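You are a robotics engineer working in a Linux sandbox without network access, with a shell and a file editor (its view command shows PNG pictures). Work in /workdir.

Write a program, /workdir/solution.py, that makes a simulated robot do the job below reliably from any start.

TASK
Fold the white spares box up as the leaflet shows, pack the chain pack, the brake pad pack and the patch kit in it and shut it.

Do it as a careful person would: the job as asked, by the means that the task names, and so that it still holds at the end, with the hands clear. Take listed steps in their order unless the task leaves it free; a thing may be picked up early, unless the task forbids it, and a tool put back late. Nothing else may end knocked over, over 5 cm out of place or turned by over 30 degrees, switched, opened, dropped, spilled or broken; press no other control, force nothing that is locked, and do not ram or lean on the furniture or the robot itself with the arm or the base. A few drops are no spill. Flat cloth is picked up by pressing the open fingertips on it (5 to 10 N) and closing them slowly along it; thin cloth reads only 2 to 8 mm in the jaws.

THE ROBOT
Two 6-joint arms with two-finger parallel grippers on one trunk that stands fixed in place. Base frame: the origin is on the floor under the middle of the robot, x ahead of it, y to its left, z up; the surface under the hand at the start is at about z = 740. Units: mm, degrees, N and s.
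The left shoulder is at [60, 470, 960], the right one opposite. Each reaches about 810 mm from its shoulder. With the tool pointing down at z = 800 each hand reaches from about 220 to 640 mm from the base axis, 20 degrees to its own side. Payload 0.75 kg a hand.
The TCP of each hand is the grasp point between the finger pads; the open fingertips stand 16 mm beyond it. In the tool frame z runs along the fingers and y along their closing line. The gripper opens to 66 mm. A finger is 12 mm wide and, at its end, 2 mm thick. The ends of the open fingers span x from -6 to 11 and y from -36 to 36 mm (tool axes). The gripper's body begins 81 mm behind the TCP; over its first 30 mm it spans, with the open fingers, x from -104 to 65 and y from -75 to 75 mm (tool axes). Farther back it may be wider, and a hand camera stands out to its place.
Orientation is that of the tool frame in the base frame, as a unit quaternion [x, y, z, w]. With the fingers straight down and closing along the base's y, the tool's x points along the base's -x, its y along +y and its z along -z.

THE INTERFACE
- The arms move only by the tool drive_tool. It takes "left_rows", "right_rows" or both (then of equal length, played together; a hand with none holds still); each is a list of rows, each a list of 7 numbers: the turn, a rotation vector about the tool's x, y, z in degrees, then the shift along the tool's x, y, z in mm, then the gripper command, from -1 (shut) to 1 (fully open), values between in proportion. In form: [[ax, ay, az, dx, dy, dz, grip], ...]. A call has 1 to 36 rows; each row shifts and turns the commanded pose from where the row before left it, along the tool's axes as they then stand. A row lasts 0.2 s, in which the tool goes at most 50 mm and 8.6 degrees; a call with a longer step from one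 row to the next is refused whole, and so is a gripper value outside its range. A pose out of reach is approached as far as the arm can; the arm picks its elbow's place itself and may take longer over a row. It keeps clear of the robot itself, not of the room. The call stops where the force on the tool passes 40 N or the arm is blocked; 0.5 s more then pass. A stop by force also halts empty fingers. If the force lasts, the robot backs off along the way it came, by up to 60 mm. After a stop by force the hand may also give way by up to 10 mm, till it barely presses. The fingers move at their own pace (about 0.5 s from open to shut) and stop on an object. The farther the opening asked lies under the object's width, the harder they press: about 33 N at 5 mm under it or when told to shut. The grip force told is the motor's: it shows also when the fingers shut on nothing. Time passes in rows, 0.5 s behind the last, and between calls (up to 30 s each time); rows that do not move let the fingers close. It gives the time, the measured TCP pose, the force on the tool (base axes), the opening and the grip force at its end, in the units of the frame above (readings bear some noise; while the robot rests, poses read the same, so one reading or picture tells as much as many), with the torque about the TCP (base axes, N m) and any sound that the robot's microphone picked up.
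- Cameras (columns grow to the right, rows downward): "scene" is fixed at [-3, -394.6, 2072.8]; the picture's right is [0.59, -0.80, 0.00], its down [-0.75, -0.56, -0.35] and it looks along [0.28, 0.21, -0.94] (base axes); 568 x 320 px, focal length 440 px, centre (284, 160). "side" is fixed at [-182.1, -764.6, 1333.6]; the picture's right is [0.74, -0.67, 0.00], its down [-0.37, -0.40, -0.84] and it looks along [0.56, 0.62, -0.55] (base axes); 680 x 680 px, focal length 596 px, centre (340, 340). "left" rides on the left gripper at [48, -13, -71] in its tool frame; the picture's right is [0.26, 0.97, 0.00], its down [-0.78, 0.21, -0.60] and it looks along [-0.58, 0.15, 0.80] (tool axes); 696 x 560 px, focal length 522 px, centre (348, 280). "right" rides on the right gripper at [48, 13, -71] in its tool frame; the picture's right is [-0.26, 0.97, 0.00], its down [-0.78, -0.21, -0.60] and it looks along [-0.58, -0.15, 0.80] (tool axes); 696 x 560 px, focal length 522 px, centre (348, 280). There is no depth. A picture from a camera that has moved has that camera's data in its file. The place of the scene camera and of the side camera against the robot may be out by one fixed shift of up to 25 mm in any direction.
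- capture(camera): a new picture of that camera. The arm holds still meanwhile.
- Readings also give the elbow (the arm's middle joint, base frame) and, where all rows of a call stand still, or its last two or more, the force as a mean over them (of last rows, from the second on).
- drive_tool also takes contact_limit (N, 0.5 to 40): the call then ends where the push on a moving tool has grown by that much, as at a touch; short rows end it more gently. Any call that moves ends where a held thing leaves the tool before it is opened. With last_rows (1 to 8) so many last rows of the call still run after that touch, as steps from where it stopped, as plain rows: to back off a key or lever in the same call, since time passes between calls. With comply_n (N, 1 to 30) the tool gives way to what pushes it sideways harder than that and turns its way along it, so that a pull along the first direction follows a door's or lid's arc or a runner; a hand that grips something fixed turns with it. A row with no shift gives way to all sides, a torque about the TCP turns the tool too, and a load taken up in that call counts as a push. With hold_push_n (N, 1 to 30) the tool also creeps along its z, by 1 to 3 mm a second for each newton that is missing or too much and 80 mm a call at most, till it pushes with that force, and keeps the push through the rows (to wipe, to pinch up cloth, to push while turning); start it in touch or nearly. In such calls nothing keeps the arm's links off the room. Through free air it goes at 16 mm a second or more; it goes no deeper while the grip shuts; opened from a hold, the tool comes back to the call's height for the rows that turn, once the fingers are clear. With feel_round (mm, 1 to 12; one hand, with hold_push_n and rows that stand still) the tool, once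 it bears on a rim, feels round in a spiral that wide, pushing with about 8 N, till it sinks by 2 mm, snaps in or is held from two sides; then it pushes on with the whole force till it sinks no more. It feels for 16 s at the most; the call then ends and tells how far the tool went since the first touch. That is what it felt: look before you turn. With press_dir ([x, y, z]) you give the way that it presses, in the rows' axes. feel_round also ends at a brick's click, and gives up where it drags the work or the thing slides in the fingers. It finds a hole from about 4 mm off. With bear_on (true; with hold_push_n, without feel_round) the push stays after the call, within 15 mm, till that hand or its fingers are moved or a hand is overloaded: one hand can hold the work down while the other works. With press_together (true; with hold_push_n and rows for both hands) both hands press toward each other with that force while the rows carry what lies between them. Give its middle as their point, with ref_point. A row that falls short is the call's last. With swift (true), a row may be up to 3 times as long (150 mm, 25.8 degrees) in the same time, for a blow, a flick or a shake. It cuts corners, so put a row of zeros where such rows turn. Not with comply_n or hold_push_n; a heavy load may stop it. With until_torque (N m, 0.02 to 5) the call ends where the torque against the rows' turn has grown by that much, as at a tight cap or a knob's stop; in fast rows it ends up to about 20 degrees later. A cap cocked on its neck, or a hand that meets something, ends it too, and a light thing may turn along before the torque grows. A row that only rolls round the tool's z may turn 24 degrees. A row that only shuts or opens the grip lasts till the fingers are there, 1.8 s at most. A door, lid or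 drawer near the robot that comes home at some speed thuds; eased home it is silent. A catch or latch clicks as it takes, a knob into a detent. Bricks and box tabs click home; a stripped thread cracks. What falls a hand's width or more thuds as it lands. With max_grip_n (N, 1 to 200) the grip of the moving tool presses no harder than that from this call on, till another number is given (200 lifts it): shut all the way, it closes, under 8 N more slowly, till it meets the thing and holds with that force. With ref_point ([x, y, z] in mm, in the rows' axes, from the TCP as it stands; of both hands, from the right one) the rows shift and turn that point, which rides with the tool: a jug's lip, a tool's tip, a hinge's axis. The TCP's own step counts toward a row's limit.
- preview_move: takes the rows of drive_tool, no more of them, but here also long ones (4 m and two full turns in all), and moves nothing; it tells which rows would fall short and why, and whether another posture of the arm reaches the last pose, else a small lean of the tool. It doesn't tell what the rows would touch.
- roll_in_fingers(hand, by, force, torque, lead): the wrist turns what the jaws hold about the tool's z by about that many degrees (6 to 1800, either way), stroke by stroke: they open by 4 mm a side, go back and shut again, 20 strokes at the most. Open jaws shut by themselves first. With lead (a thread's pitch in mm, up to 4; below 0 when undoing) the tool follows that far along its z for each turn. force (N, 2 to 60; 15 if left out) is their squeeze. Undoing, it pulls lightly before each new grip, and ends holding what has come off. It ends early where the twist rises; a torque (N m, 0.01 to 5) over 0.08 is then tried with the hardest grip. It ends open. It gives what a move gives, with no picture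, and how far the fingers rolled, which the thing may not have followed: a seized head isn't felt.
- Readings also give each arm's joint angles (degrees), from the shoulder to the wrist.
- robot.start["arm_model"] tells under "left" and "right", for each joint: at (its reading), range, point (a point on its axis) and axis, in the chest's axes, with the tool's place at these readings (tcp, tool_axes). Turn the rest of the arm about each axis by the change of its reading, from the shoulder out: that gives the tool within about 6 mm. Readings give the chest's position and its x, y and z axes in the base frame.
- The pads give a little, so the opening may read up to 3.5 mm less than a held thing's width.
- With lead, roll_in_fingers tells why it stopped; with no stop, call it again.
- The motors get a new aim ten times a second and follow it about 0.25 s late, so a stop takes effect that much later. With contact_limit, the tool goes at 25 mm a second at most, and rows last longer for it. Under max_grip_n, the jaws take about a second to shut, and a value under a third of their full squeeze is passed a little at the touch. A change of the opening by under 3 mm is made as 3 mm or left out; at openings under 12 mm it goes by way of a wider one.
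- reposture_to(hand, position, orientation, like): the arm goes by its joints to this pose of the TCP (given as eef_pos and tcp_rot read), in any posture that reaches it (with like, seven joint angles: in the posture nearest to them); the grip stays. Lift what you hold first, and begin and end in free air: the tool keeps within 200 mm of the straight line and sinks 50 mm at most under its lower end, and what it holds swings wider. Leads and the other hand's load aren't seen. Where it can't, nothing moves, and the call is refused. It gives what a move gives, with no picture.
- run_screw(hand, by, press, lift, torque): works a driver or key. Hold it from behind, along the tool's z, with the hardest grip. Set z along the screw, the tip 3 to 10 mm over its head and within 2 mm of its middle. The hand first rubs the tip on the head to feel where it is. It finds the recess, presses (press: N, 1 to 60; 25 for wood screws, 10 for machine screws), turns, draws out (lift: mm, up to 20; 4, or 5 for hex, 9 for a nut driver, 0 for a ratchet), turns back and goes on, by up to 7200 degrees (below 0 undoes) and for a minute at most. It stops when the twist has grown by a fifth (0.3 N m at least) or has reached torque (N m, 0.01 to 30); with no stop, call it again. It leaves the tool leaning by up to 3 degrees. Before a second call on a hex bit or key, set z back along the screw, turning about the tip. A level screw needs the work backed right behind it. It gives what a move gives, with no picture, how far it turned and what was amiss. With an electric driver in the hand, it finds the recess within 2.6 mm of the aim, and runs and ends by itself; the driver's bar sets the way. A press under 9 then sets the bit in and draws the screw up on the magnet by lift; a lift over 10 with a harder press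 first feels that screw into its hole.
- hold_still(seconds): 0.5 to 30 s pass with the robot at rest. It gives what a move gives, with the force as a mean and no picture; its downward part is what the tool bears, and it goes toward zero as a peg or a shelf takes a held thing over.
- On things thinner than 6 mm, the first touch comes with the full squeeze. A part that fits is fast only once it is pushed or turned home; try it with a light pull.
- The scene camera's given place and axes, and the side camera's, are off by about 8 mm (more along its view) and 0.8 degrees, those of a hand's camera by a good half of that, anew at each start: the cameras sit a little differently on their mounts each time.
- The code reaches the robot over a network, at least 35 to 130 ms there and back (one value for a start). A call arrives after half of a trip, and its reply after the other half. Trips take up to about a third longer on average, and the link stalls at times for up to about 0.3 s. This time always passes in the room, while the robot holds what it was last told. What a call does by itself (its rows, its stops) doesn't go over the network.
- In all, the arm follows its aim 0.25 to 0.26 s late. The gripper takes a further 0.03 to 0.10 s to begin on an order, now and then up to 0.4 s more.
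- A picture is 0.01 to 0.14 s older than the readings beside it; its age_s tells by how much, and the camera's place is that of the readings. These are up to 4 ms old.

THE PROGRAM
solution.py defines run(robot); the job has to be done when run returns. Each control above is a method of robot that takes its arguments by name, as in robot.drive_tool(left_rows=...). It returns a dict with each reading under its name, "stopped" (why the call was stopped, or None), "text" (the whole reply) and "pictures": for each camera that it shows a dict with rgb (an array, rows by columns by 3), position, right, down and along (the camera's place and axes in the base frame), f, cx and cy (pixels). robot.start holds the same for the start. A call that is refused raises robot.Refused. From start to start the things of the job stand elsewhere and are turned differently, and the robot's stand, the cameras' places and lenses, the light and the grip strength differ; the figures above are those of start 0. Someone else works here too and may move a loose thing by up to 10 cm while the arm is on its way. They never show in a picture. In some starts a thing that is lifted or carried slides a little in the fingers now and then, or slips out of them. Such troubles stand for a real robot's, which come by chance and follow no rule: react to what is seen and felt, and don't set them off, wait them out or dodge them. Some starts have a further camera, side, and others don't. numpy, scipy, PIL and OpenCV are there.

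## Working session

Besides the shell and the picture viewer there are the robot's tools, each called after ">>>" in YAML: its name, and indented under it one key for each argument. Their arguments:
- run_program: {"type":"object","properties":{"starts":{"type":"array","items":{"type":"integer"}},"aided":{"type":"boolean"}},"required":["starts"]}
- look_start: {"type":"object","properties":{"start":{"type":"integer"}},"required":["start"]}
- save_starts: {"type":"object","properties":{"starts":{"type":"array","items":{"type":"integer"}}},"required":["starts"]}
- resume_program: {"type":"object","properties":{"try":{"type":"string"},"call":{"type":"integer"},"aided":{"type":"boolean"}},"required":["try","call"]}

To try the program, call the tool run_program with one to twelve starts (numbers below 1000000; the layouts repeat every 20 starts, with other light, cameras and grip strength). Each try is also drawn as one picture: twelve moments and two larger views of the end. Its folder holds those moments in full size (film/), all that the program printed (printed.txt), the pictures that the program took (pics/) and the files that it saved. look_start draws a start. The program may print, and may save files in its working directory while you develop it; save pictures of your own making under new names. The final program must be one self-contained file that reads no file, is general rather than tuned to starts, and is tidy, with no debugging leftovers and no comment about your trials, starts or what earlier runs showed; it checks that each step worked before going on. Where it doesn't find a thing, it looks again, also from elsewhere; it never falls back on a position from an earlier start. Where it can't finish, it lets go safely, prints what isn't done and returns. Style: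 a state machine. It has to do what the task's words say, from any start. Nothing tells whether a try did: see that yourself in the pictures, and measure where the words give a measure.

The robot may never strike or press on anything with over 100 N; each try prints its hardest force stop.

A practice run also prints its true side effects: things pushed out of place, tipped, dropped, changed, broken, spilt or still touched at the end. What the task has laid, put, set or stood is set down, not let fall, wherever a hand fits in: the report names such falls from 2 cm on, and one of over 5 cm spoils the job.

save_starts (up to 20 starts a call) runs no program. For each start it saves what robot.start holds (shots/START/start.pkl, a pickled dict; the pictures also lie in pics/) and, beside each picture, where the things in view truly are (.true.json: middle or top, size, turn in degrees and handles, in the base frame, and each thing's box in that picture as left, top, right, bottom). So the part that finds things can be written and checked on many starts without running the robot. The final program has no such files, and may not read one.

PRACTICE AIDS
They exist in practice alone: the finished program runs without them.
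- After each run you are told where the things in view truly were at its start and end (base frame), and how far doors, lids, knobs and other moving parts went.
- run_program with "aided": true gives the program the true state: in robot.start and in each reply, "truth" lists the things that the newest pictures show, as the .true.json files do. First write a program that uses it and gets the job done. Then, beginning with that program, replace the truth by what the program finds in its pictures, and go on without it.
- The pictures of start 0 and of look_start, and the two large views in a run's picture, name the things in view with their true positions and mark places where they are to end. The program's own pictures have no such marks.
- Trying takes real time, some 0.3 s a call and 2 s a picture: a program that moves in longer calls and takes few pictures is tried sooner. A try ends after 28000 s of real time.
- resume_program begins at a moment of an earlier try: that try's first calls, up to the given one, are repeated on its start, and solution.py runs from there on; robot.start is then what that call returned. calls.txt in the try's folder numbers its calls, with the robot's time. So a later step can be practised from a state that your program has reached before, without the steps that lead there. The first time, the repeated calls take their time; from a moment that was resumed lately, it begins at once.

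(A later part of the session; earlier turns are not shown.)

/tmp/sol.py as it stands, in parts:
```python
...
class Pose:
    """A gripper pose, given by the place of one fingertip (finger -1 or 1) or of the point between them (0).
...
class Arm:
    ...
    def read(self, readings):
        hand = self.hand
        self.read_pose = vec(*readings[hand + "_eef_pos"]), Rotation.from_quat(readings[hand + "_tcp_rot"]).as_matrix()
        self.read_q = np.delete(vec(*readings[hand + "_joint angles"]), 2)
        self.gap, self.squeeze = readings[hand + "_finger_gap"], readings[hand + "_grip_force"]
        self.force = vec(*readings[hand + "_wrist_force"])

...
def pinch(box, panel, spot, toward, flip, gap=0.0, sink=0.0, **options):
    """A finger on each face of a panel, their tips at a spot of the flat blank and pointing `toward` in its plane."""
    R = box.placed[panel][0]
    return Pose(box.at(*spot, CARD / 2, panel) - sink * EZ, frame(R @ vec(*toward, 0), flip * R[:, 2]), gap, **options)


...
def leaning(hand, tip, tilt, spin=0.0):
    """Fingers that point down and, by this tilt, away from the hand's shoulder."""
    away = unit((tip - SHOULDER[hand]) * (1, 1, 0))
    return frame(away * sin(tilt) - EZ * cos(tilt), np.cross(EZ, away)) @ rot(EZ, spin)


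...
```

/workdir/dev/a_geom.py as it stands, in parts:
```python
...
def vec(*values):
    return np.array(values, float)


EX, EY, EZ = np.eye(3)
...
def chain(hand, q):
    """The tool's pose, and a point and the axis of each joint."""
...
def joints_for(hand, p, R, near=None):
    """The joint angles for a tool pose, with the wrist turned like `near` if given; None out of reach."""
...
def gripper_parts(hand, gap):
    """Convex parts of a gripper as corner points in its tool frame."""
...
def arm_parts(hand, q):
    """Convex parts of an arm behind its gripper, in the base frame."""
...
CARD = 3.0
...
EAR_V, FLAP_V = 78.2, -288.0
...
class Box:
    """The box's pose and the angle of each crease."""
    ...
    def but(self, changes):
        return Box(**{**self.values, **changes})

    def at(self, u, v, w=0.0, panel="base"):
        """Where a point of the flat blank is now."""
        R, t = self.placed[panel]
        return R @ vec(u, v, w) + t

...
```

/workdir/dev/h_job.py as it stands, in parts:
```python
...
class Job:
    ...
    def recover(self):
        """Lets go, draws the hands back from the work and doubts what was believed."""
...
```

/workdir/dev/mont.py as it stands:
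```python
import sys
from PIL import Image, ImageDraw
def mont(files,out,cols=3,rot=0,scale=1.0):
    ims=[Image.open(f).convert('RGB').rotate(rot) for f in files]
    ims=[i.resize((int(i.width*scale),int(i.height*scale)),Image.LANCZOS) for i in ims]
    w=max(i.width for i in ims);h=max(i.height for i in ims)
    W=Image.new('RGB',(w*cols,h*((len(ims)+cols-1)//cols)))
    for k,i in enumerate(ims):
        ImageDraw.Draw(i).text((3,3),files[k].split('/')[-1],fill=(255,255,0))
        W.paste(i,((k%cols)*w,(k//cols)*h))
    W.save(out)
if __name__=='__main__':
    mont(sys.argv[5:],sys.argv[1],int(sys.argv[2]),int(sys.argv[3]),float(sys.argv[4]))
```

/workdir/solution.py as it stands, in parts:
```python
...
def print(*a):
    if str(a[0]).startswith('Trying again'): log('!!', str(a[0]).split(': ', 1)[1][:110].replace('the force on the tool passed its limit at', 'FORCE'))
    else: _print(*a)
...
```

```bash
cd /workdir/runs/112_start214/pics; python3 /workdir/dev/mont.py /tmp/a.png 4 0 0.5 286_right.png 289_left.png 293_right.png 302_right.png 304_right.png 313_right.png 317_right.png 324_left.png 325_right.png 327_right.png 331_left.png 340_left.png 341_right.png 343_right.png 347_left.png 356_left.png 357_right.png 360_right.png 363_right.png 366_right.png; sed -n 225,340p ../calls.txt | awk '{printf "%s:%s%s ", $1, int($2), substr($4,1,1)}'
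```

```text
225:499r 226:504d 227:504c 228:504c 229:510d 230:514d 231:514c 232:517d 233:518d 234:521d 235:521c 236:523d 237:524d 238:526d 239:527r 240:528d 241:529r 242:534d 243:534c 244:534c 245:537d 246:542d 247:542c 248:545d 249:546d 250:549d 251:549c 252:551d 253:552d 254:559d 255:569h 256:572d 257:573d 258:575d 259:575c 260:581d 261:581c 262:583d 263:584d 264:591d 265:601h 266:603d 267:605d 268:606d 269:607c 270:609d 271:614d 272:617d 273:617c 274:619d 275:621d 276:627d 277:630d 278:634d 279:634c 280:634c 281:642d 282:642c 283:644d 284:646d 285:650d 286:651c 287:652d 288:656d 289:658h 290:660d 291:663d 292:665d 293:669d 294:669c 295:670c 296:676d 297:676c 298:678d 299:679d 300:684d 301:684c 302:685d 303:691d 304:699h 305:703d 306:705d 307:707d 308:712d 309:712c 310:712c 311:725d 312:725c 313:726c 314:735d 315:735c 316:735c 317:742d 318:742c 319:742c 320:753d 321:754d 322:754c 323:756d 324:757d 325:760d 326:762d 327:764d 328:764c 329:764c 330:768d 331:768c 332:770d 333:772d 334:776d 335:776c 336:778d 337:780d 338:784d 339:787d 340:789d 
```

View /tmp/a.png

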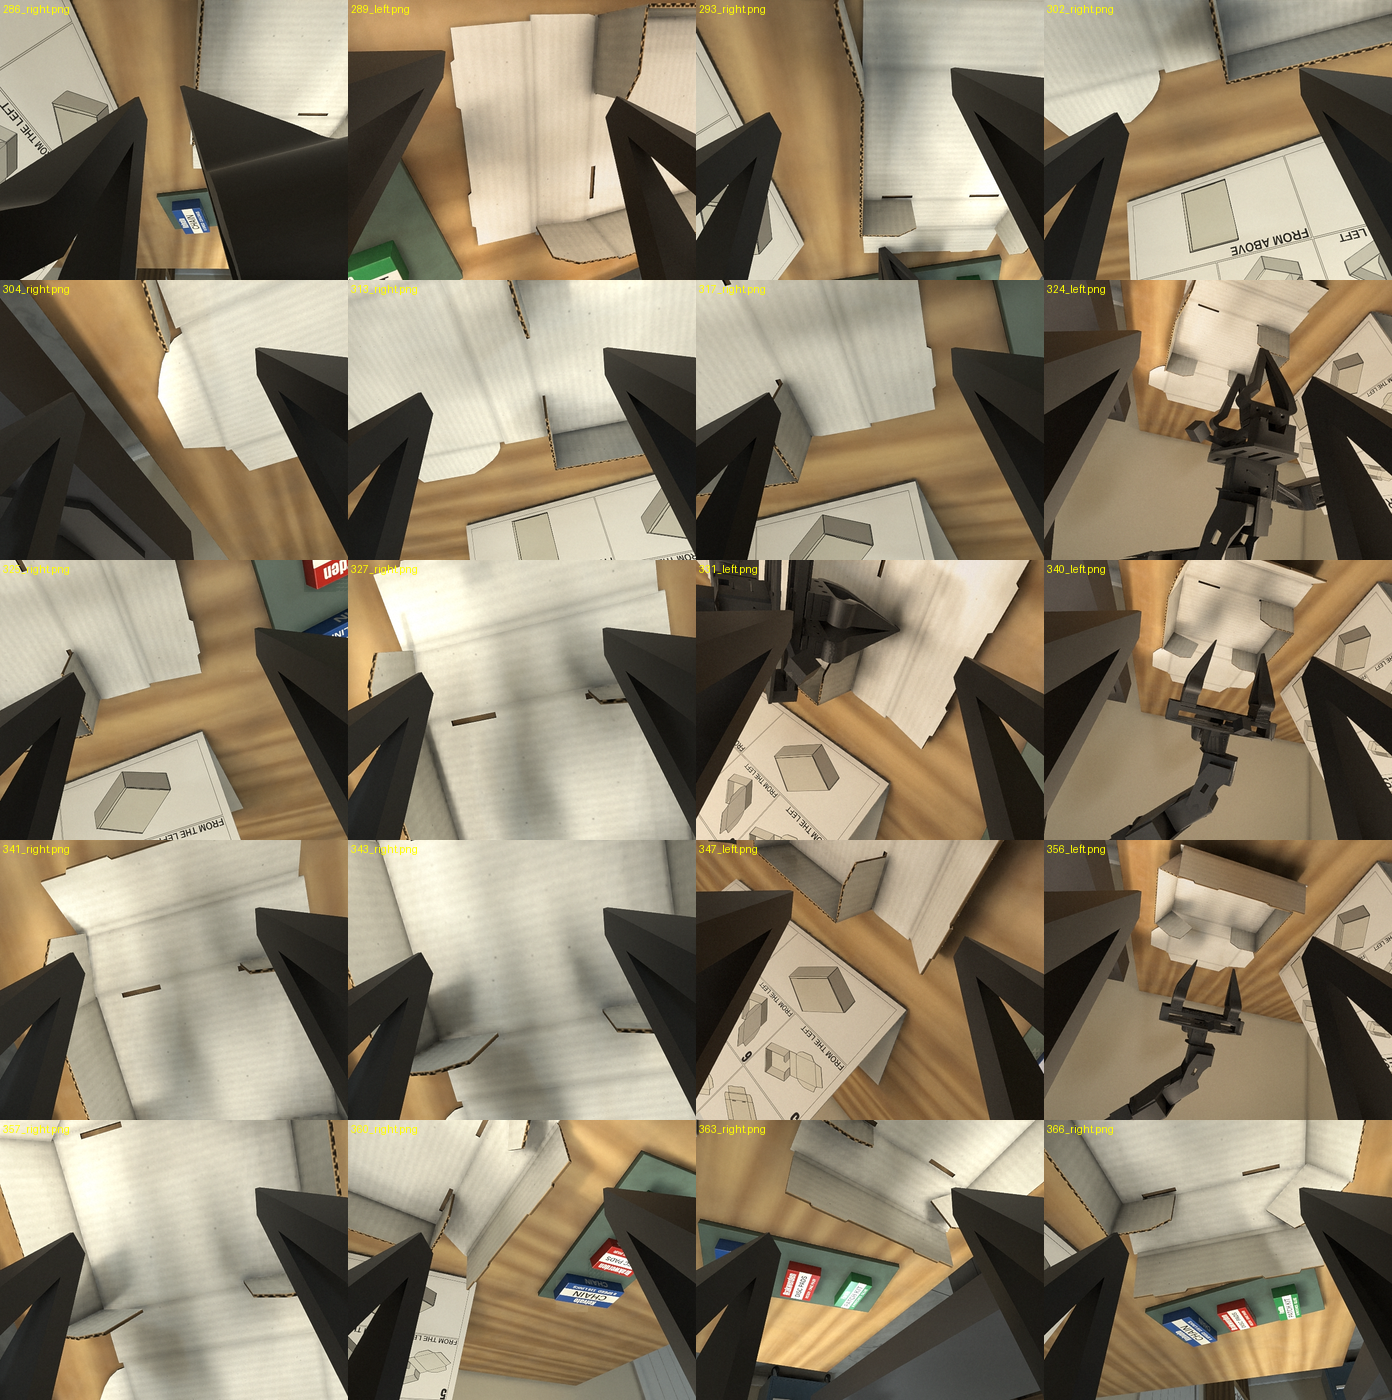

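```bash
cd /workdir/runs/112_start214/pics; python3 /workdir/dev/mont.py /tmp/a.png 4 0 0.5 212_left.png 221_left.png 222_right.png 227_left.png 233_right.png 242_right.png 247_left.png 252_right.png 268_left.png 269_right.png 272_left.png 276_right.png 285_left.png; sed -n 165,245p ../calls.txt | awk '{printf "%s:%s%s ", $1, $2, substr($4,1,1)}'; head -4 ../printed.txt | cut -c1-140
```

```text
165:356.3d 166:356.4c 167:356.5c 168:359.0d 169:359.0c 170:361.1d 171:362.3d 172:365.2d 173:366.9d 174:381.4h 175:384.8d 176:386.6d 177:386.6c 178:386.7c 179:390.9d 180:390.9c 181:393.0d 182:394.1d 183:396.1d 184:397.9d 185:399.2d 186:399.3c 187:399.4c 188:407.4d 189:409.9d 190:415.7d 191:415.7c 192:417.4d 193:419.0d 194:426.8d 195:430.4d 196:430.4c 197:432.5d 198:433.5d 199:440.5d 200:450.0h 201:452.2d 202:454.1d 203:455.9d 204:455.9c 205:458.6d 206:464.0d 207:470.6d 208:475.4d 209:475.4c 210:477.1d 211:478.6d 212:482.4d 213:482.5c 214:484.6d 215:485.7d 216:487.9d 217:489.7d 218:490.5r 219:491.5d 220:493.0d 221:494.7d 222:495.9d 223:497.6d 224:499.2d 225:499.9r 226:504.1d 227:504.2c 228:504.2c 229:510.0d 230:514.8d 231:514.8c 232:517.4d 233:518.9d 234:521.3d 235:521.4c 236:523.5d 237:524.6d 238:526.4d 239:527.2r 240:528.9d 241:529.7r 242:534.5d 243:534.5c 244:534.6c 245:537.6d Trying again to turn the ears in: a pose is out of reach
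Trying again to turn the ears in: stopped in row 5 (left hand): the force on the tool passed its limit at 40 N (the readings are from after 
Trying again to turn the ears in: stopped in row 6 (left hand): the force on the tool passed its limit at 40 N (the readings are from after 
Trying again to turn the ears in: the card is not between the fingers
```

View /tmp/a.png

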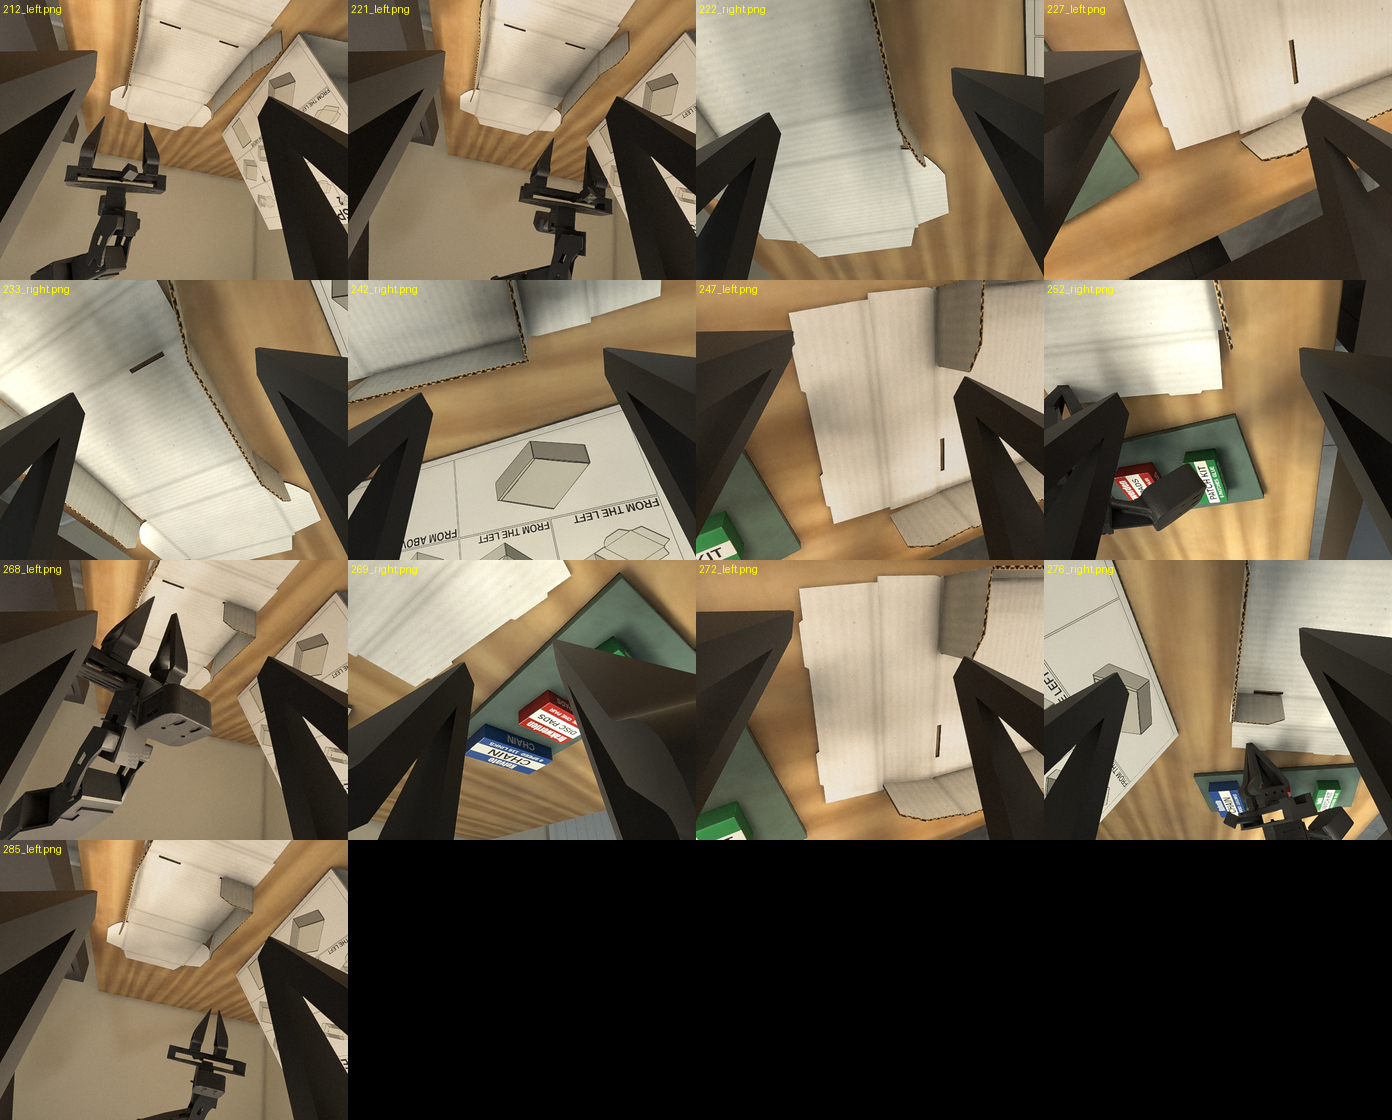

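```bash
cd /workdir; cat > dev/peek.py.txt <<'E'
def run(robot):
    s = robot.start
    print(s["text"][:1500])
    for t in s.get("truth") or []:
        if 'box' in t['name'] and 'leaflet' not in t['name']: print(t['name'][16:], t.get('now', (t.get('centre'), t.get('yaw'))), end='; ')
E
cp dev/peek.py.txt solution.py; cd runs/112_start218/pics; python3 /workdir/dev/mont.py /tmp/a.png 4 0 0.5 433_left.png 434_right.png 438_right.png 444_left.png 445_right.png 447_right.png 453_left.png 454_right.png 456_right.png 462_left.png 463_right.png 465_right.png 471_left.png 472_right.png 474_right.png 479_left.png 480_right.png 482_right.png 488_left.png 489_right.png; sed -n 378,470p ../calls.txt | awk '{printf "%s:%s%s ", $1, int($2), substr($4,1,1)}'
```

```text
378:902d 379:903d 380:906d 381:907d 382:909d 383:909c 384:909c 385:917d 386:919d 387:919c 388:921d 389:923d 390:929d 391:931d 392:936d 393:936c 394:936c 395:938d 396:938c 397:940d 398:941d 399:947d 400:950d 401:954d 402:955c 403:955c 404:959d 405:959c 406:962d 407:963d 408:964d 409:966d 410:966c 411:966c 412:969d 413:969c 414:971d 415:973d 416:977d 417:980d 418:984d 419:984c 420:984c 421:987d 422:987c 423:989d 424:994d 425:1003h 426:1007d 427:1007c 428:1007c 429:1011d 430:1011c 431:1013d 432:1014d 433:1016d 434:1018d 435:1018c 436:1018c 437:1021d 438:1021c 439:1023d 440:1028d 441:1038h 442:1041d 443:1041c 444:1041c 445:1047d 446:1047c 447:1049d 448:1050d 449:1052d 450:1054d 451:1054c 452:1054c 453:1057d 454:1057c 455:1059d 456:1064d 457:1074h 458:1077d 459:1077c 460:1077c 461:1084d 462:1084c 463:1086d 464:1087d 465:1089d 466:1091d 467:1091c 468:1091c 469:1094d 470:1094c 
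```

>>> resume_program:
  try: "112_start214"
  call: 216
  aided: true

```text
start 214: the program ran to its end; ended at 488 s after 0 calls; force stops 0; side effects: spares box inner is still touched; spares box right front ear is still touched; picture: runs/114_start214/film.png
truly, at the start (base frame, mm): white spares box middle [401.0, -214.0, 741.0], turned 179.0 degrees; chain pack middle [487.0, 89.0, 759.0], turned -79.0 degrees; white spares box inside top [401.0, -216.0, 743.0], turned 179.0 degrees; brake pad pack middle [401.0, 74.0, 758.0], turned -82.0 degrees; patch kit middle [317.0, 59.0, 758.0], turned -86.0 degrees; white spares box right side middle [278.0, -211.0, 741.0], turned to 0.0 degrees (shut 90.0, open 0.0); white spares box right front ear middle [280.0, -104.0, 741.0], turned to -0.0 degrees (shut 90.0, open 0.0); spares board middle [401.0, 74.0, 744.0], turned -80.0 degrees; white spares box front wall middle [403.0, -106.0, 741.0], turned to -0.0 degrees (shut 90.0, open 0.0); white spares box right back ear middle [275.0, -319.0, 741.0], turned to 0.0 degrees (shut 90.0, open 0.0); white spares box wall top middle [404.0, -76.0, 741.0], turned to -0.0 degrees (shut 90.0, open 0.0); white spares box inner wall middle [405.0, -47.0, 741.0], turned to -0.0 degrees (shut 90.0, open 0.0); white spares box back wall middle [398.0, -322.0, 741.0], turned to -0.0 degrees (shut 90.0, open 0.0); white spares box left side middle [524.0, -217.0, 741.0], turned to 0.0 degrees (shut 90.0, open 0.0); white spares box left front ear middle [526.0, -110.0, 741.0], turned to -0.0 degrees (shut 90.0, open 0.0); white spares box right lid wing middle [283.0, -426.0, 741.0], turned to 0.0 degrees (shut 90.0, open 0.0)
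truly, at the end (base frame, mm): white spares box middle [371.0, -246.0, 742.0], turned 179.0 degrees; chain pack middle [487.0, 89.0, 759.0], turned -79.0 degrees; white spares box inside top [371.0, -247.0, 743.0], turned 179.0 degrees; brake pad pack middle [401.0, 74.0, 758.0], turned -82.0 degrees; patch kit middle [317.0, 59.0, 758.0], turned -86.0 degrees; white spares box right front ear middle [290.0, -140.0, 768.0], turned to 27.4 degrees (shut 90.0, open 0.0); white spares box inner wall middle [374.0, -78.0, 741.0], turned to 0.1 degrees (shut 90.0, open 0.0); white spares box wall top middle [374.0, -108.0, 741.0], turned to -0.1 degrees (shut 90.0, open 0.0); white spares box front wall middle [373.0, -137.0, 742.0], turned to 0.1 degrees (shut 90.0, open 0.0); white spares box left front ear middle [440.0, -168.0, 768.0], turned to 89.1 degrees (shut 90.0, open 0.0); white spares box right side middle [275.0, -244.0, 768.0], turned to 89.2 degrees (shut 90.0, open 0.0); spares board middle [401.0, 74.0, 744.0], turned -80.0 degrees; white spares box left side middle [468.0, -247.0, 768.0], turned to 89.1 degrees (shut 90.0, open 0.0); white spares box right back ear middle [269.0, -351.0, 768.0], turned to -6.7 degrees (shut 90.0, open 0.0); white spares box back wall middle [370.0, -354.0, 742.0], turned to -0.3 degrees (shut 90.0, open 0.0); white spares box left back ear middle [475.0, -354.0, 768.0], turned to -16.2 degrees (shut 90.0, open 0.0)
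truly, parts that move: white spares box right side turns from 90 (shut) to 0 (open) degrees: 0 at the start, 0 to 144.2 on the way, 89.2 at the end; white spares box right front ear turns from 90 (shut) to 0 (open) degrees: -0 at the start, -18 to 27.4 on the way, 27.4 at the end; white spares box front wall turns from 90 (shut) to 0 (open) degrees: -0 at the start, -1.1 to 0.9 on the way, 0.1 at the end; white spares box right back ear turns from 90 (shut) to 0 (open) degrees: 0 at the start, -18.3 to 0.3 on the way, -6.7 at the end; white spares box wall top turns from 90 (shut) to 0 (open) degrees: -0 at the start, -0.1 to 0.3 on the way, -0.1 at the end; white spares box inner wall turns from 90 (shut) to 0 (open) degrees: -0 at the start, -0 to 0.7 on the way, 0.1 at the end; white spares box back wall turns from 90 (shut) to 0 (open) degrees: -0 at the start, -0.3 to 0.2 on the way, -0.3 at the end; white spares box left side turns from 90 (shut) to 0 (open) degrees: 0 at the start, 0 to 149.9 on the way, 89.1 at the end
time_s: 487.9
left_eef_pos: [432.1, -71.8, 758.0]
left_tcp_rot: [0.956, -0.198, 0.167, 0.14]
left_wrist_force: [1.0, -0.7, 12.1]
left_wrist_torque: [-0.11, -0.1, -0.03]
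left_finger_gap: 0.0
left_grip_force: 19.7
left_joint angles: [56.1, 62.0, 0.0, 49.4, -2.6, 43.4, -146.0]
left_elbow: [222.9, 227.2, 1048.1]
right_eef_pos: [291.0, -131.1, 798.1]
right_tcp_rot: [-0.539, 0.842, -0.011, 0.014]
right_wrist_force: [-4.3, -4.4, 3.0]
right_wrist_torque: [0.04, 0.06, 0.03]
right_finger_gap: 1.9
right_grip_force: 26.8
right_joint angles: [56.6, 26.5, 0.0, 106.4, -2.6, 46.2, -6.9]
right_elbow: [162.9, -313.9, 1202.0]
right hand out of reach, approached as far as the arm can: row 8 (row 8: the arm would meet the other arm; short by 3.0 mm and 5.0 degrees)
right joints allow a turn about the tool's z of: [0.0, -170.0]
chest position: [-0.1, 0.0, 959.8]
chest axes: [[1.0, 0.0, 0.0002], [0.0, 1.0, 0.0], [-0.0002, 0.0, 1.0]]
 ([371.0, -246.0, 742.0], 179.0);  inside (None, 179.0);  right front ear 27.4;  inner wall 0.1;  wall top -0.1;  front wall 0.1;  left front ear 89.1;  right side 89.2;  left side 89.1;  right back ear -6.7;  back wall -0.3;  left back ear -16.2;
```

View /tmp/a.png

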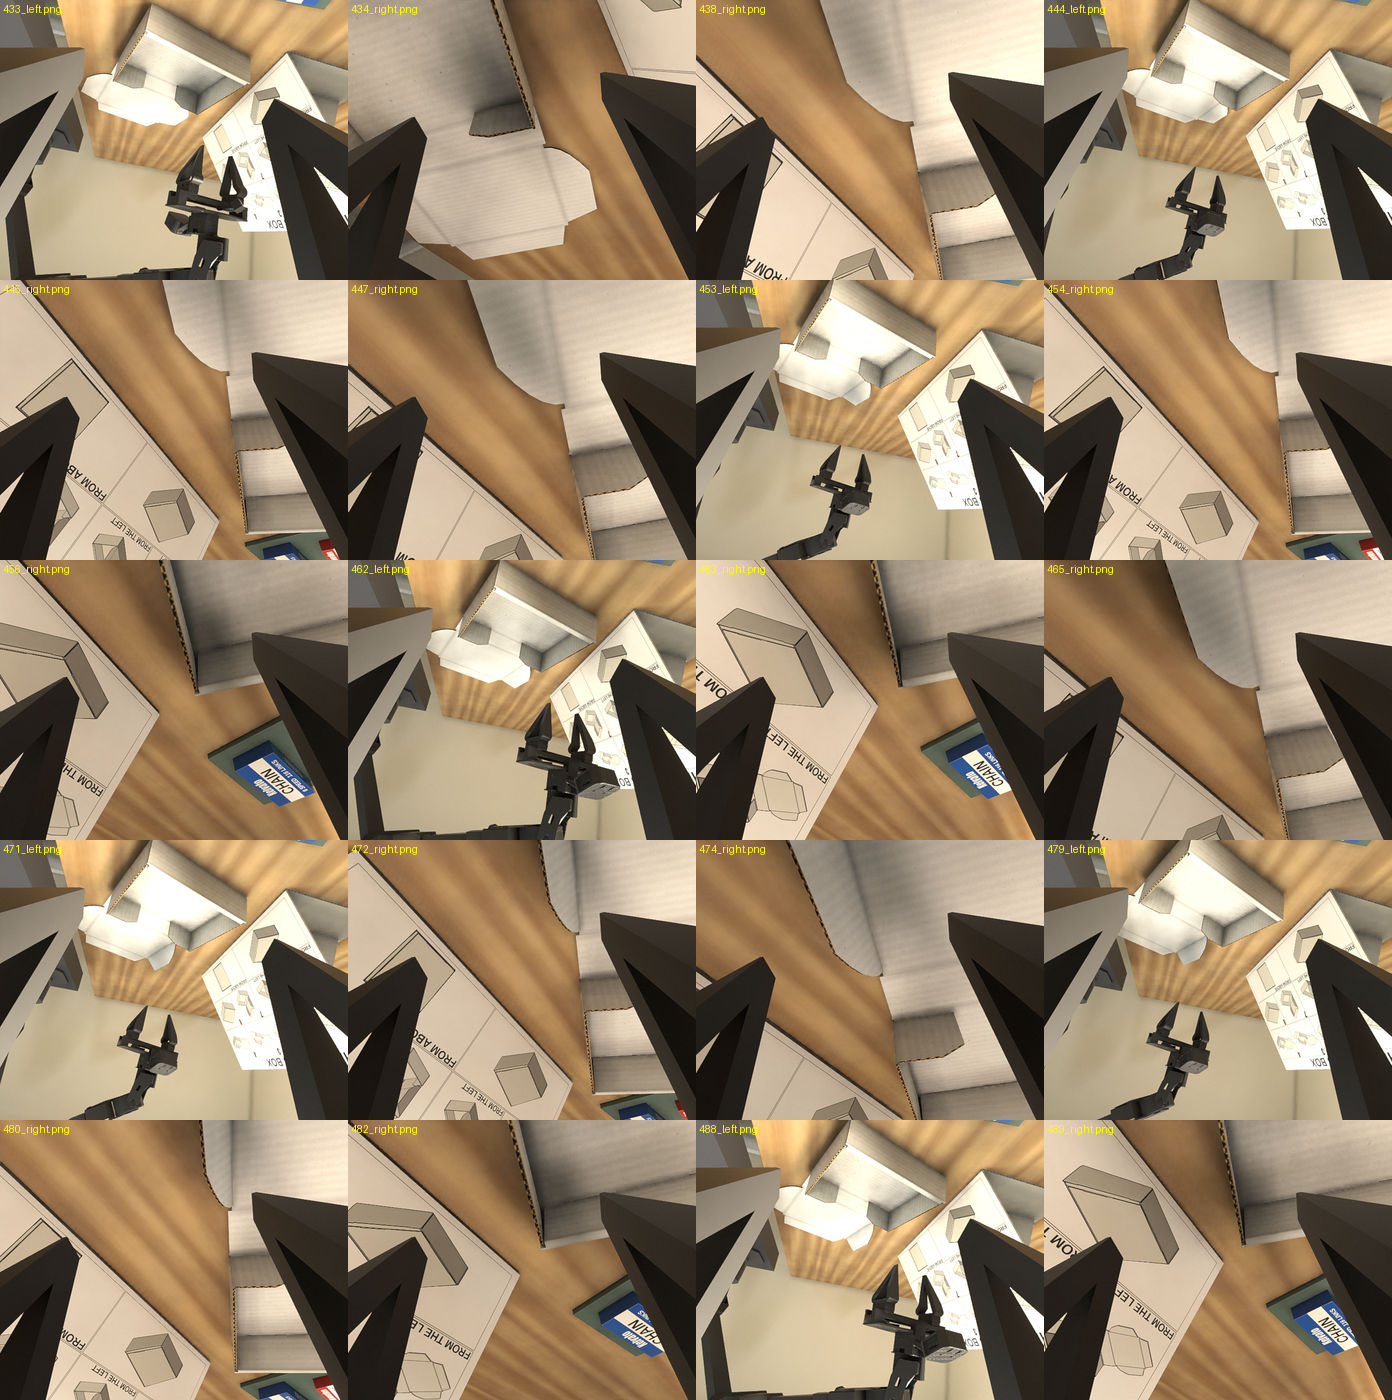

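>>> resume_program:
  try: "112_start218"
  call: 423
  aided: true

```text
start 218: the program ran to its end; ended at 989 s after 0 calls; force stops 0; side effects: none; picture: runs/115_start218/film.png
truly, at the start (base frame, mm): white spares box middle [369.0, -249.0, 741.0], turned 179.0 degrees; chain pack middle [494.0, 96.0, 759.0], turned -82.0 degrees; white spares box inside top [369.0, -250.0, 743.0], turned 179.0 degrees; brake pad pack middle [406.0, 86.0, 758.0], turned -86.0 degrees; patch kit middle [322.0, 77.0, 758.0], turned -89.0 degrees; spares board middle [406.0, 86.0, 744.0], turned -84.0 degrees; white spares box inner wall middle [371.0, -81.0, 741.0], turned to -0.0 degrees (shut 90.0, open 0.0); white spares box wall top middle [371.0, -110.0, 741.0], turned to -0.0 degrees (shut 90.0, open 0.0); white spares box back wall middle [368.0, -357.0, 741.0], turned to -0.0 degrees (shut 90.0, open 0.0); white spares box front wall middle [371.0, -140.0, 741.0], turned to -0.0 degrees (shut 90.0, open 0.0); white spares box left side middle [493.0, -250.0, 741.0], turned to 0.0 degrees (shut 90.0, open 0.0); white spares box left back ear middle [491.0, -357.0, 741.0], turned to 0.0 degrees (shut 90.0, open 0.0); white spares box right front ear middle [248.0, -140.0, 741.0], turned to -0.0 degrees (shut 90.0, open 0.0); white spares box right side middle [246.0, -247.0, 741.0], turned to 0.0 degrees (shut 90.0, open 0.0); box leaflet middle [651.0, -272.0, 873.0], turned -92.0 degrees; white spares box left front ear middle [494.0, -142.0, 741.0], turned to -0.0 degrees (shut 90.0, open 0.0)
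truly, at the end (base frame, mm): white spares box middle [391.0, -143.0, 742.0], turned 158.0 degrees; chain pack middle [494.0, 96.0, 759.0], turned -82.0 degrees; white spares box inside top [390.0, -144.0, 743.0], turned 158.0 degrees; brake pad pack middle [406.0, 86.0, 758.0], turned -86.0 degrees; patch kit middle [322.0, 77.0, 758.0], turned -89.0 degrees; white spares box left lid wing middle [405.0, -380.0, 759.0], turned to 59.8 degrees (shut 90.0, open 0.0); white spares box lid middle [312.0, -339.0, 741.0], turned to 0.0 degrees (shut 90.0, open 0.0); white spares box lid flap middle [275.0, -430.0, 742.0], turned to 0.5 degrees (shut 90.0, open 0.0); white spares box back wall middle [350.0, -243.0, 742.0], turned to -0.0 degrees (shut 90.0, open 0.0); white spares box left back ear middle [424.0, -239.0, 768.0], turned to 92.7 degrees (shut 90.0, open 0.0); white spares box right lid wing middle [206.0, -300.0, 742.0], turned to 0.5 degrees (shut 90.0, open 0.0); white spares box right back ear middle [299.0, -189.0, 768.0], turned to 92.7 degrees (shut 90.0, open 0.0); white spares box left side middle [480.0, -179.0, 768.0], turned to 90.2 degrees (shut 90.0, open 0.0); box leaflet middle [651.0, -272.0, 873.0], turned -92.0 degrees; white spares box right side middle [301.0, -106.0, 768.0], turned to 89.5 degrees (shut 90.0, open 0.0); white spares box left front ear middle [482.0, -95.0, 768.0], turned to 89.6 degrees (shut 90.0, open 0.0)
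truly, parts that move: white spares box inner wall turns from 90 (shut) to 0 (open) degrees: -0 at the start, -0 to 107.4 on the way, 98.2 at the end; white spares box wall top turns from 90 (shut) to 0 (open) degrees: -0 at the start, -0.1 to 132.4 on the way, 80.9 at the end; white spares box back wall turns from 90 (shut) to 0 (open) degrees: -0 at the start, -8 to 0.4 on the way, -0 at the end; white spares box front wall turns from 90 (shut) to 0 (open) degrees: -0 at the start, -4.3 to 90.4 on the way, 89.5 at the end; white spares box left side turns from 90 (shut) to 0 (open) degrees: 0 at the start, 0 to 148.8 on the way, 90.2 at the end; white spares box left back ear turns from 90 (shut) to 0 (open) degrees: 0 at the start, -30.5 to 158.1 on the way, 92.7 at the end; white spares box right front ear turns from 90 (shut) to 0 (open) degrees: -0 at the start, -25.2 to 150.6 on the way, 89.6 at the end; white spares box right side turns from 90 (shut) to 0 (open) degrees: 0 at the start, 0 to 146.9 on the way, 89.5 at the end
time_s: 989.1
left_eef_pos: [356.5, 180.6, 1034.2]
left_tcp_rot: [0.688, 0.666, -0.193, 0.213]
left_wrist_force: [-0.7, 0.1, -0.6]
left_wrist_torque: [-0.04, 0.04, 0.02]
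left_finger_gap: 65.6
left_grip_force: 0.0
left_joint angles: [31.5, -1.8, 0.0, 103.5, 31.3, 62.2, -71.4]
left_elbow: [103.1, 444.1, 1262.0]
right_eef_pos: [386.1, -378.6, 771.4]
right_tcp_rot: [-0.605, 0.796, -0.012, -0.011]
right_wrist_force: [1.6, -0.2, 2.3]
right_wrist_torque: [-0.01, 0.05, 0.0]
right_finger_gap: 65.6
right_grip_force: 0.1
right_joint angles: [16.7, 22.1, 0.0, 122.6, -3.0, 36.1, -55.3]
right_elbow: [220.9, -421.9, 1216.0]
right joints allow a turn about the tool's z of: [230.0, -120.0]
chest position: [0.1, -0.1, 960.0]
chest axes: [[1.0, 0.0, 0.0], [0.0, 1.0, 0.0], [0.0, 0.0, 1.0]]
 ([391.0, -143.0, 742.0], 158.0);  inside (None, 158.0);  left lid wing 59.8;  lid 0.0;  lid flap 0.5;  back wall -0.0;  left back ear 92.7;  right lid wing 0.5;  right back ear 92.7;  left side 90.2;  right side 89.5;  left front ear 89.6;
```

>>> resume_program:
  try: "112_start218"
  call: 425
  aided: true

```text
start 218: the program ran to its end; ended at 1004 s after 0 calls; force stops 0; side effects: spares box lid is still touched; spares box left dust is still touched; picture: runs/116_start218/film.png
truly, at the start (base frame, mm): white spares box middle [369.0, -249.0, 741.0], turned 179.0 degrees; chain pack middle [494.0, 96.0, 759.0], turned -82.0 degrees; white spares box inside top [369.0, -250.0, 743.0], turned 179.0 degrees; brake pad pack middle [406.0, 86.0, 758.0], turned -86.0 degrees; patch kit middle [322.0, 77.0, 758.0], turned -89.0 degrees; spares board middle [406.0, 86.0, 744.0], turned -84.0 degrees; white spares box inner wall middle [371.0, -81.0, 741.0], turned to -0.0 degrees (shut 90.0, open 0.0); white spares box wall top middle [371.0, -110.0, 741.0], turned to -0.0 degrees (shut 90.0, open 0.0); white spares box back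 wall middle [368.0, -357.0, 741.0], turned to -0.0 degrees (shut 90.0, open 0.0); white spares box front wall middle [371.0, -140.0, 741.0], turned to -0.0 degrees (shut 90.0, open 0.0); white spares box left side middle [493.0, -250.0, 741.0], turned to 0.0 degrees (shut 90.0, open 0.0); white spares box left back ear middle [491.0, -357.0, 741.0], turned to 0.0 degrees (shut 90.0, open 0.0); white spares box right front ear middle [248.0, -140.0, 741.0], turned to -0.0 degrees (shut 90.0, open 0.0); white spares box right side middle [246.0, -247.0, 741.0], turned to 0.0 degrees (shut 90.0, open 0.0); box leaflet middle [651.0, -272.0, 873.0], turned -92.0 degrees; white spares box left front ear middle [494.0, -142.0, 741.0], turned to -0.0 degrees (shut 90.0, open 0.0)
truly, at the end (base frame, mm): white spares box middle [374.0, -130.0, 742.0], turned 153.0 degrees; chain pack middle [494.0, 96.0, 759.0], turned -82.0 degrees; white spares box inside top [373.0, -131.0, 743.0], turned 153.0 degrees; brake pad pack middle [406.0, 86.0, 758.0], turned -86.0 degrees; patch kit middle [322.0, 77.0, 758.0], turned -89.0 degrees; white spares box left lid wing middle [359.0, -364.0, 762.0], turned to 81.2 degrees (shut 90.0, open 0.0); white spares box lid middle [276.0, -317.0, 742.0], turned to -0.0 degrees (shut 90.0, open 0.0); white spares box lid flap middle [231.0, -404.0, 742.0], turned to 0.5 degrees (shut 90.0, open 0.0); white spares box left back ear middle [398.0, -229.0, 768.0], turned to 92.7 degrees (shut 90.0, open 0.0); white spares box back wall middle [324.0, -226.0, 742.0], turned to -0.0 degrees (shut 90.0, open 0.0); white spares box right lid wing middle [175.0, -268.0, 742.0], turned to 0.5 degrees (shut 90.0, open 0.0); white spares box right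 back ear middle [279.0, -167.0, 768.0], turned to 92.7 degrees (shut 90.0, open 0.0); white spares box left side middle [459.0, -174.0, 769.0], turned to 90.2 degrees (shut 90.0, open 0.0); white spares box right side middle [288.0, -85.0, 768.0], turned to 89.5 degrees (shut 90.0, open 0.0); box leaflet middle [651.0, -272.0, 873.0], turned -92.0 degrees; white spares box inner wall middle [408.0, -63.0, 770.0], turned to 98.2 degrees (shut 90.0, open 0.0)
truly, parts that move: white spares box inner wall turns from 90 (shut) to 0 (open) degrees: -0 at the start, -0 to 98.2 on the way, 98.2 at the end; white spares box wall top turns from 90 (shut) to 0 (open) degrees: -0 at the start, -0 to -0 on the way, -0 at the end; white spares box back wall turns from 90 (shut) to 0 (open) degrees: -0 at the start, -0 to -0 on the way, -0 at the end; white spares box front wall turns from 90 (shut) to 0 (open) degrees: -0 at the start, -0 to -0 on the way, -0 at the end; white spares box left side turns from 90 (shut) to 0 (open) degrees: 0 at the start, 0 to 90.2 on the way, 90.2 at the end; white spares box left back ear turns from 90 (shut) to 0 (open) degrees: 0 at the start, 0 to 92.7 on the way, 92.7 at the end; white spares box right front ear turns from 90 (shut) to 0 (open) degrees: -0 at the start, -0 to -0 on the way, -0 at the end; white spares box right side turns from 90 (shut) to 0 (open) degrees: 0 at the start, 0 to 89.5 on the way, 89.5 at the end
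time_s: 1003.6
left_eef_pos: [356.6, 180.6, 1034.1]
left_tcp_rot: [0.688, 0.666, -0.193, 0.213]
left_wrist_force: [-0.7, 0.0, -0.6]
left_mean force: [-0.32, 0.13, 0.08]
left_wrist_torque: [0.01, 0.03, 0.03]
left_finger_gap: 65.6
left_grip_force: 0.0
left_joint angles: [31.5, -1.8, 0.0, 103.5, 31.3, 62.2, -71.4]
left_elbow: [103.0, 444.0, 1262.2]
right_eef_pos: [365.3, -364.7, 765.4]
right_tcp_rot: [-0.592, 0.781, -0.168, 0.107]
right_wrist_force: [-0.4, 0.2, -2.4]
right_mean force: [-0.27, -0.14, -1.67]
right_wrist_torque: [-0.04, 0.04, -0.04]
right_finger_gap: 22.1
right_grip_force: 1.1
right_joint angles: [29.8, 18.5, 0.0, 138.8, -67.6, 19.1, 19.6]
right_elbow: [191.0, -395.0, 1226.0]
chest position: [0.1, -0.1, 960.0]
chest axes: [[1.0, 0.0, 0.0], [0.0, 1.0, 0.0], [0.0, 0.0, 1.0]]
 ([374.0, -130.0, 742.0], 153.0);  inside (None, 153.0);  left lid wing 81.2;  lid -0.0;  lid flap 0.5;  left back ear 92.7;  back wall -0.0;  right lid wing 0.5;  right back ear 92.7;  left side 90.2;  right side 89.5;  left front ear 89.6;
```

```bash
cd /workdir/dev
for k in FS NS FW NW flap; do echo -n "$k: "; cat ../runs/{100,109,113}_*/log.txt | grep "fold_ $k " | grep -o "[0-9]*/g[0-9]*/N[0-9]*/A[-0-9]*/F[-0-9]*" | awk -F/ '{printf "%s,%s ", $1, substr($5,2)}'; echo; done
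cat > clear.py <<'E'
import glob
src=''.join(open(f).read() for f in sorted(glob.glob('/workdir/dev/[a-h]_*.py'))+['/workdir/dev/dbg.py']); exec(compile(src,'sol','exec'))
from scipy.optimize import nnls
def dist(A,B):
    D=(A[:,None]-B[None]).reshape(-1,3)
    w,_=nnls(np.vstack([D.T,1e4*np.ones(len(D))]),np.r_[0,0,0,1e4]); return np.linalg.norm(D.T@w)
NAMES='f f f f rail cube d405 wrist'.split()+['foot','upper','fore']
def parts(hand,q,gap):
    p,R=chain(hand,q)[:2]; return [P@R.T+p for P in gripper_parts(hand,gap)]+arm_parts(hand,q)
def clearance(ql,qr):
    L,Rr=parts('left',ql,0),parts('right',qr,2)
    return min((round(dist(L[i],Rr[j])),NAMES[i],NAMES[j]) for i in (1,3,4,5,6,7,10) for j in (4,5,6,7))
if __name__=='__main__':
    print('failing', clearance(vec(56.1,62.0,49.4,-2.6,43.4,-146),vec(56.6,26.5,106.4,-2.6,46.2,-6.9)))
    box=Box(x=371,y=-246,yaw=-1)
    name,side,s,t='near front ear','near side',-1,1
    for flip in (1,-1):
        P=[pinch(box.but({side:89,name:a}),name,(s*137,t*(EAR_V+33)),(-s,0),flip) for a in np.linspace(-18,154,15)]
        Q=[joints_for('right',p.tcp,p.R) for p in P]
        if any(q is None for q in Q) or abs(np.diff(Q,axis=0)).max()>45: continue
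        for spot in ((65,175),(80,175),(80,150),(80,186)):
            for tilt in (15,20,25,30):
                row=[]
                for spin in (145,-145,110,-110,-170):
                    tip=box.at(*spot,CARD,'inner'); p=Pose(tip,leaning('left',tip,tilt,spin),0); ql=joints_for('left',p.tcp,p.R); up=joints_for('left',p.tcp+100*EZ,p.R)
                    row.append('-' if ql is None or up is None else '%d %s/%s'%min(clearance(ql,q) for q in Q))
                print(flip,spot,tilt,None if ql is None else round(min(ql[2],up[2] if up is not None else 0)),row)
E
python3 clear.py
```

```text
FS: 114,11 118,12 116,11 126,22 116,8 
NS: 127,21 122,22 119,20 121,19 127,23 129,21 123,18 128,20 122,21 126,20 123,20 119,21 122,19 123,20 129,22 127,23 125,21 
FW: 142,10 164,15 97,1 158,6 156,8 147,7 162,7 158,8 150,9 160,5 159,5 154,8 144,5 156,5 157,6 156,11 121,10 157,9 154,7 157,6 155,6 159,6 156,10 157,7 123,14 154,11 156,5 155,8 
NW: 146,14 161,12 164,10 169,8 148,12 161,10 144,12 162,12 141,11 161,12 165,14 141,11 159,11 142,13 162,10 149,13 161,10 157,10 153,9 151,9 156,8 139,15 156,11 155,11 156,9 154,12 153,11 134,15 156,13 144,15 158,12 141,11 157,9 145,12 157,11 156,12 158,11 155,15 
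flap: 135,21 124,23 129,21 128,21 134,23 130,19 136,19 130,25 118,16 122,20 121,19 121,17 121,25 120,21 125,18 126,22 129,20 131,22 128,21 128,21 122,22 122,21 122,20 
failing (5, 'fore', 'd405')
-1 (65, 175) 15 None ['-', '-', '-', '-', '-']
-1 (65, 175) 20 36 ['11 fore/d405', '13 wrist/d405', '1 d405/rail', '15 fore/d405', '13 fore/d405']
-1 (65, 175) 25 49 ['14 rail/d405', '17 wrist/d405', '7 d405/d405', '20 fore/d405', '18 wrist/d405']
-1 (65, 175) 30 58 ['14 rail/d405', '20 wrist/d405', '12 rail/d405', '26 fore/d405', '21 wrist/d405']
-1 (80, 175) 15 None ['-', '-', '-', '-', '-']
-1 (80, 175) 20 27 ['19 fore/d405', '22 fore/d405', '1 d405/rail', '22 fore/d405', '21 fore/d405']
-1 (80, 175) 25 43 ['18 rail/d405', '24 wrist/d405', '9 d405/d405', '27 fore/d405', '25 fore/d405']
-1 (80, 175) 30 54 ['17 rail/d405', '29 wrist/d405', '15 d405/d405', '31 cube/d405', '30 wrist/d405']
-1 (80, 150) 15 None ['-', '-', '-', '-', '-']
-1 (80, 150) 20 None ['-', '-', '-', '-', '-']
-1 (80, 150) 25 None ['-', '-', '-', '-', '-']
-1 (80, 150) 30 42 ['10 fore/d405', '11 wrist/d405', '4 wrist/d405', '14 fore/d405', '12 fore/d405']
-1 (80, 186) 15 None ['-', '-', '-', '-', '-']
-1 (80, 186) 20 36 ['21 rail/d405', '29 wrist/d405', '5 d405/d405', '31 fore/d405', '29 fore/d405']
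-1 (80, 186) 25 49 ['20 rail/d405', '32 wrist/d405', '10 d405/d405', '33 cube/d405', '34 fore/d405']
-1 (80, 186) 30 58 ['20 rail/d405', '36 wrist/d405', '16 d405/d405', '33 cube/d405', '36 wrist/d405']
```

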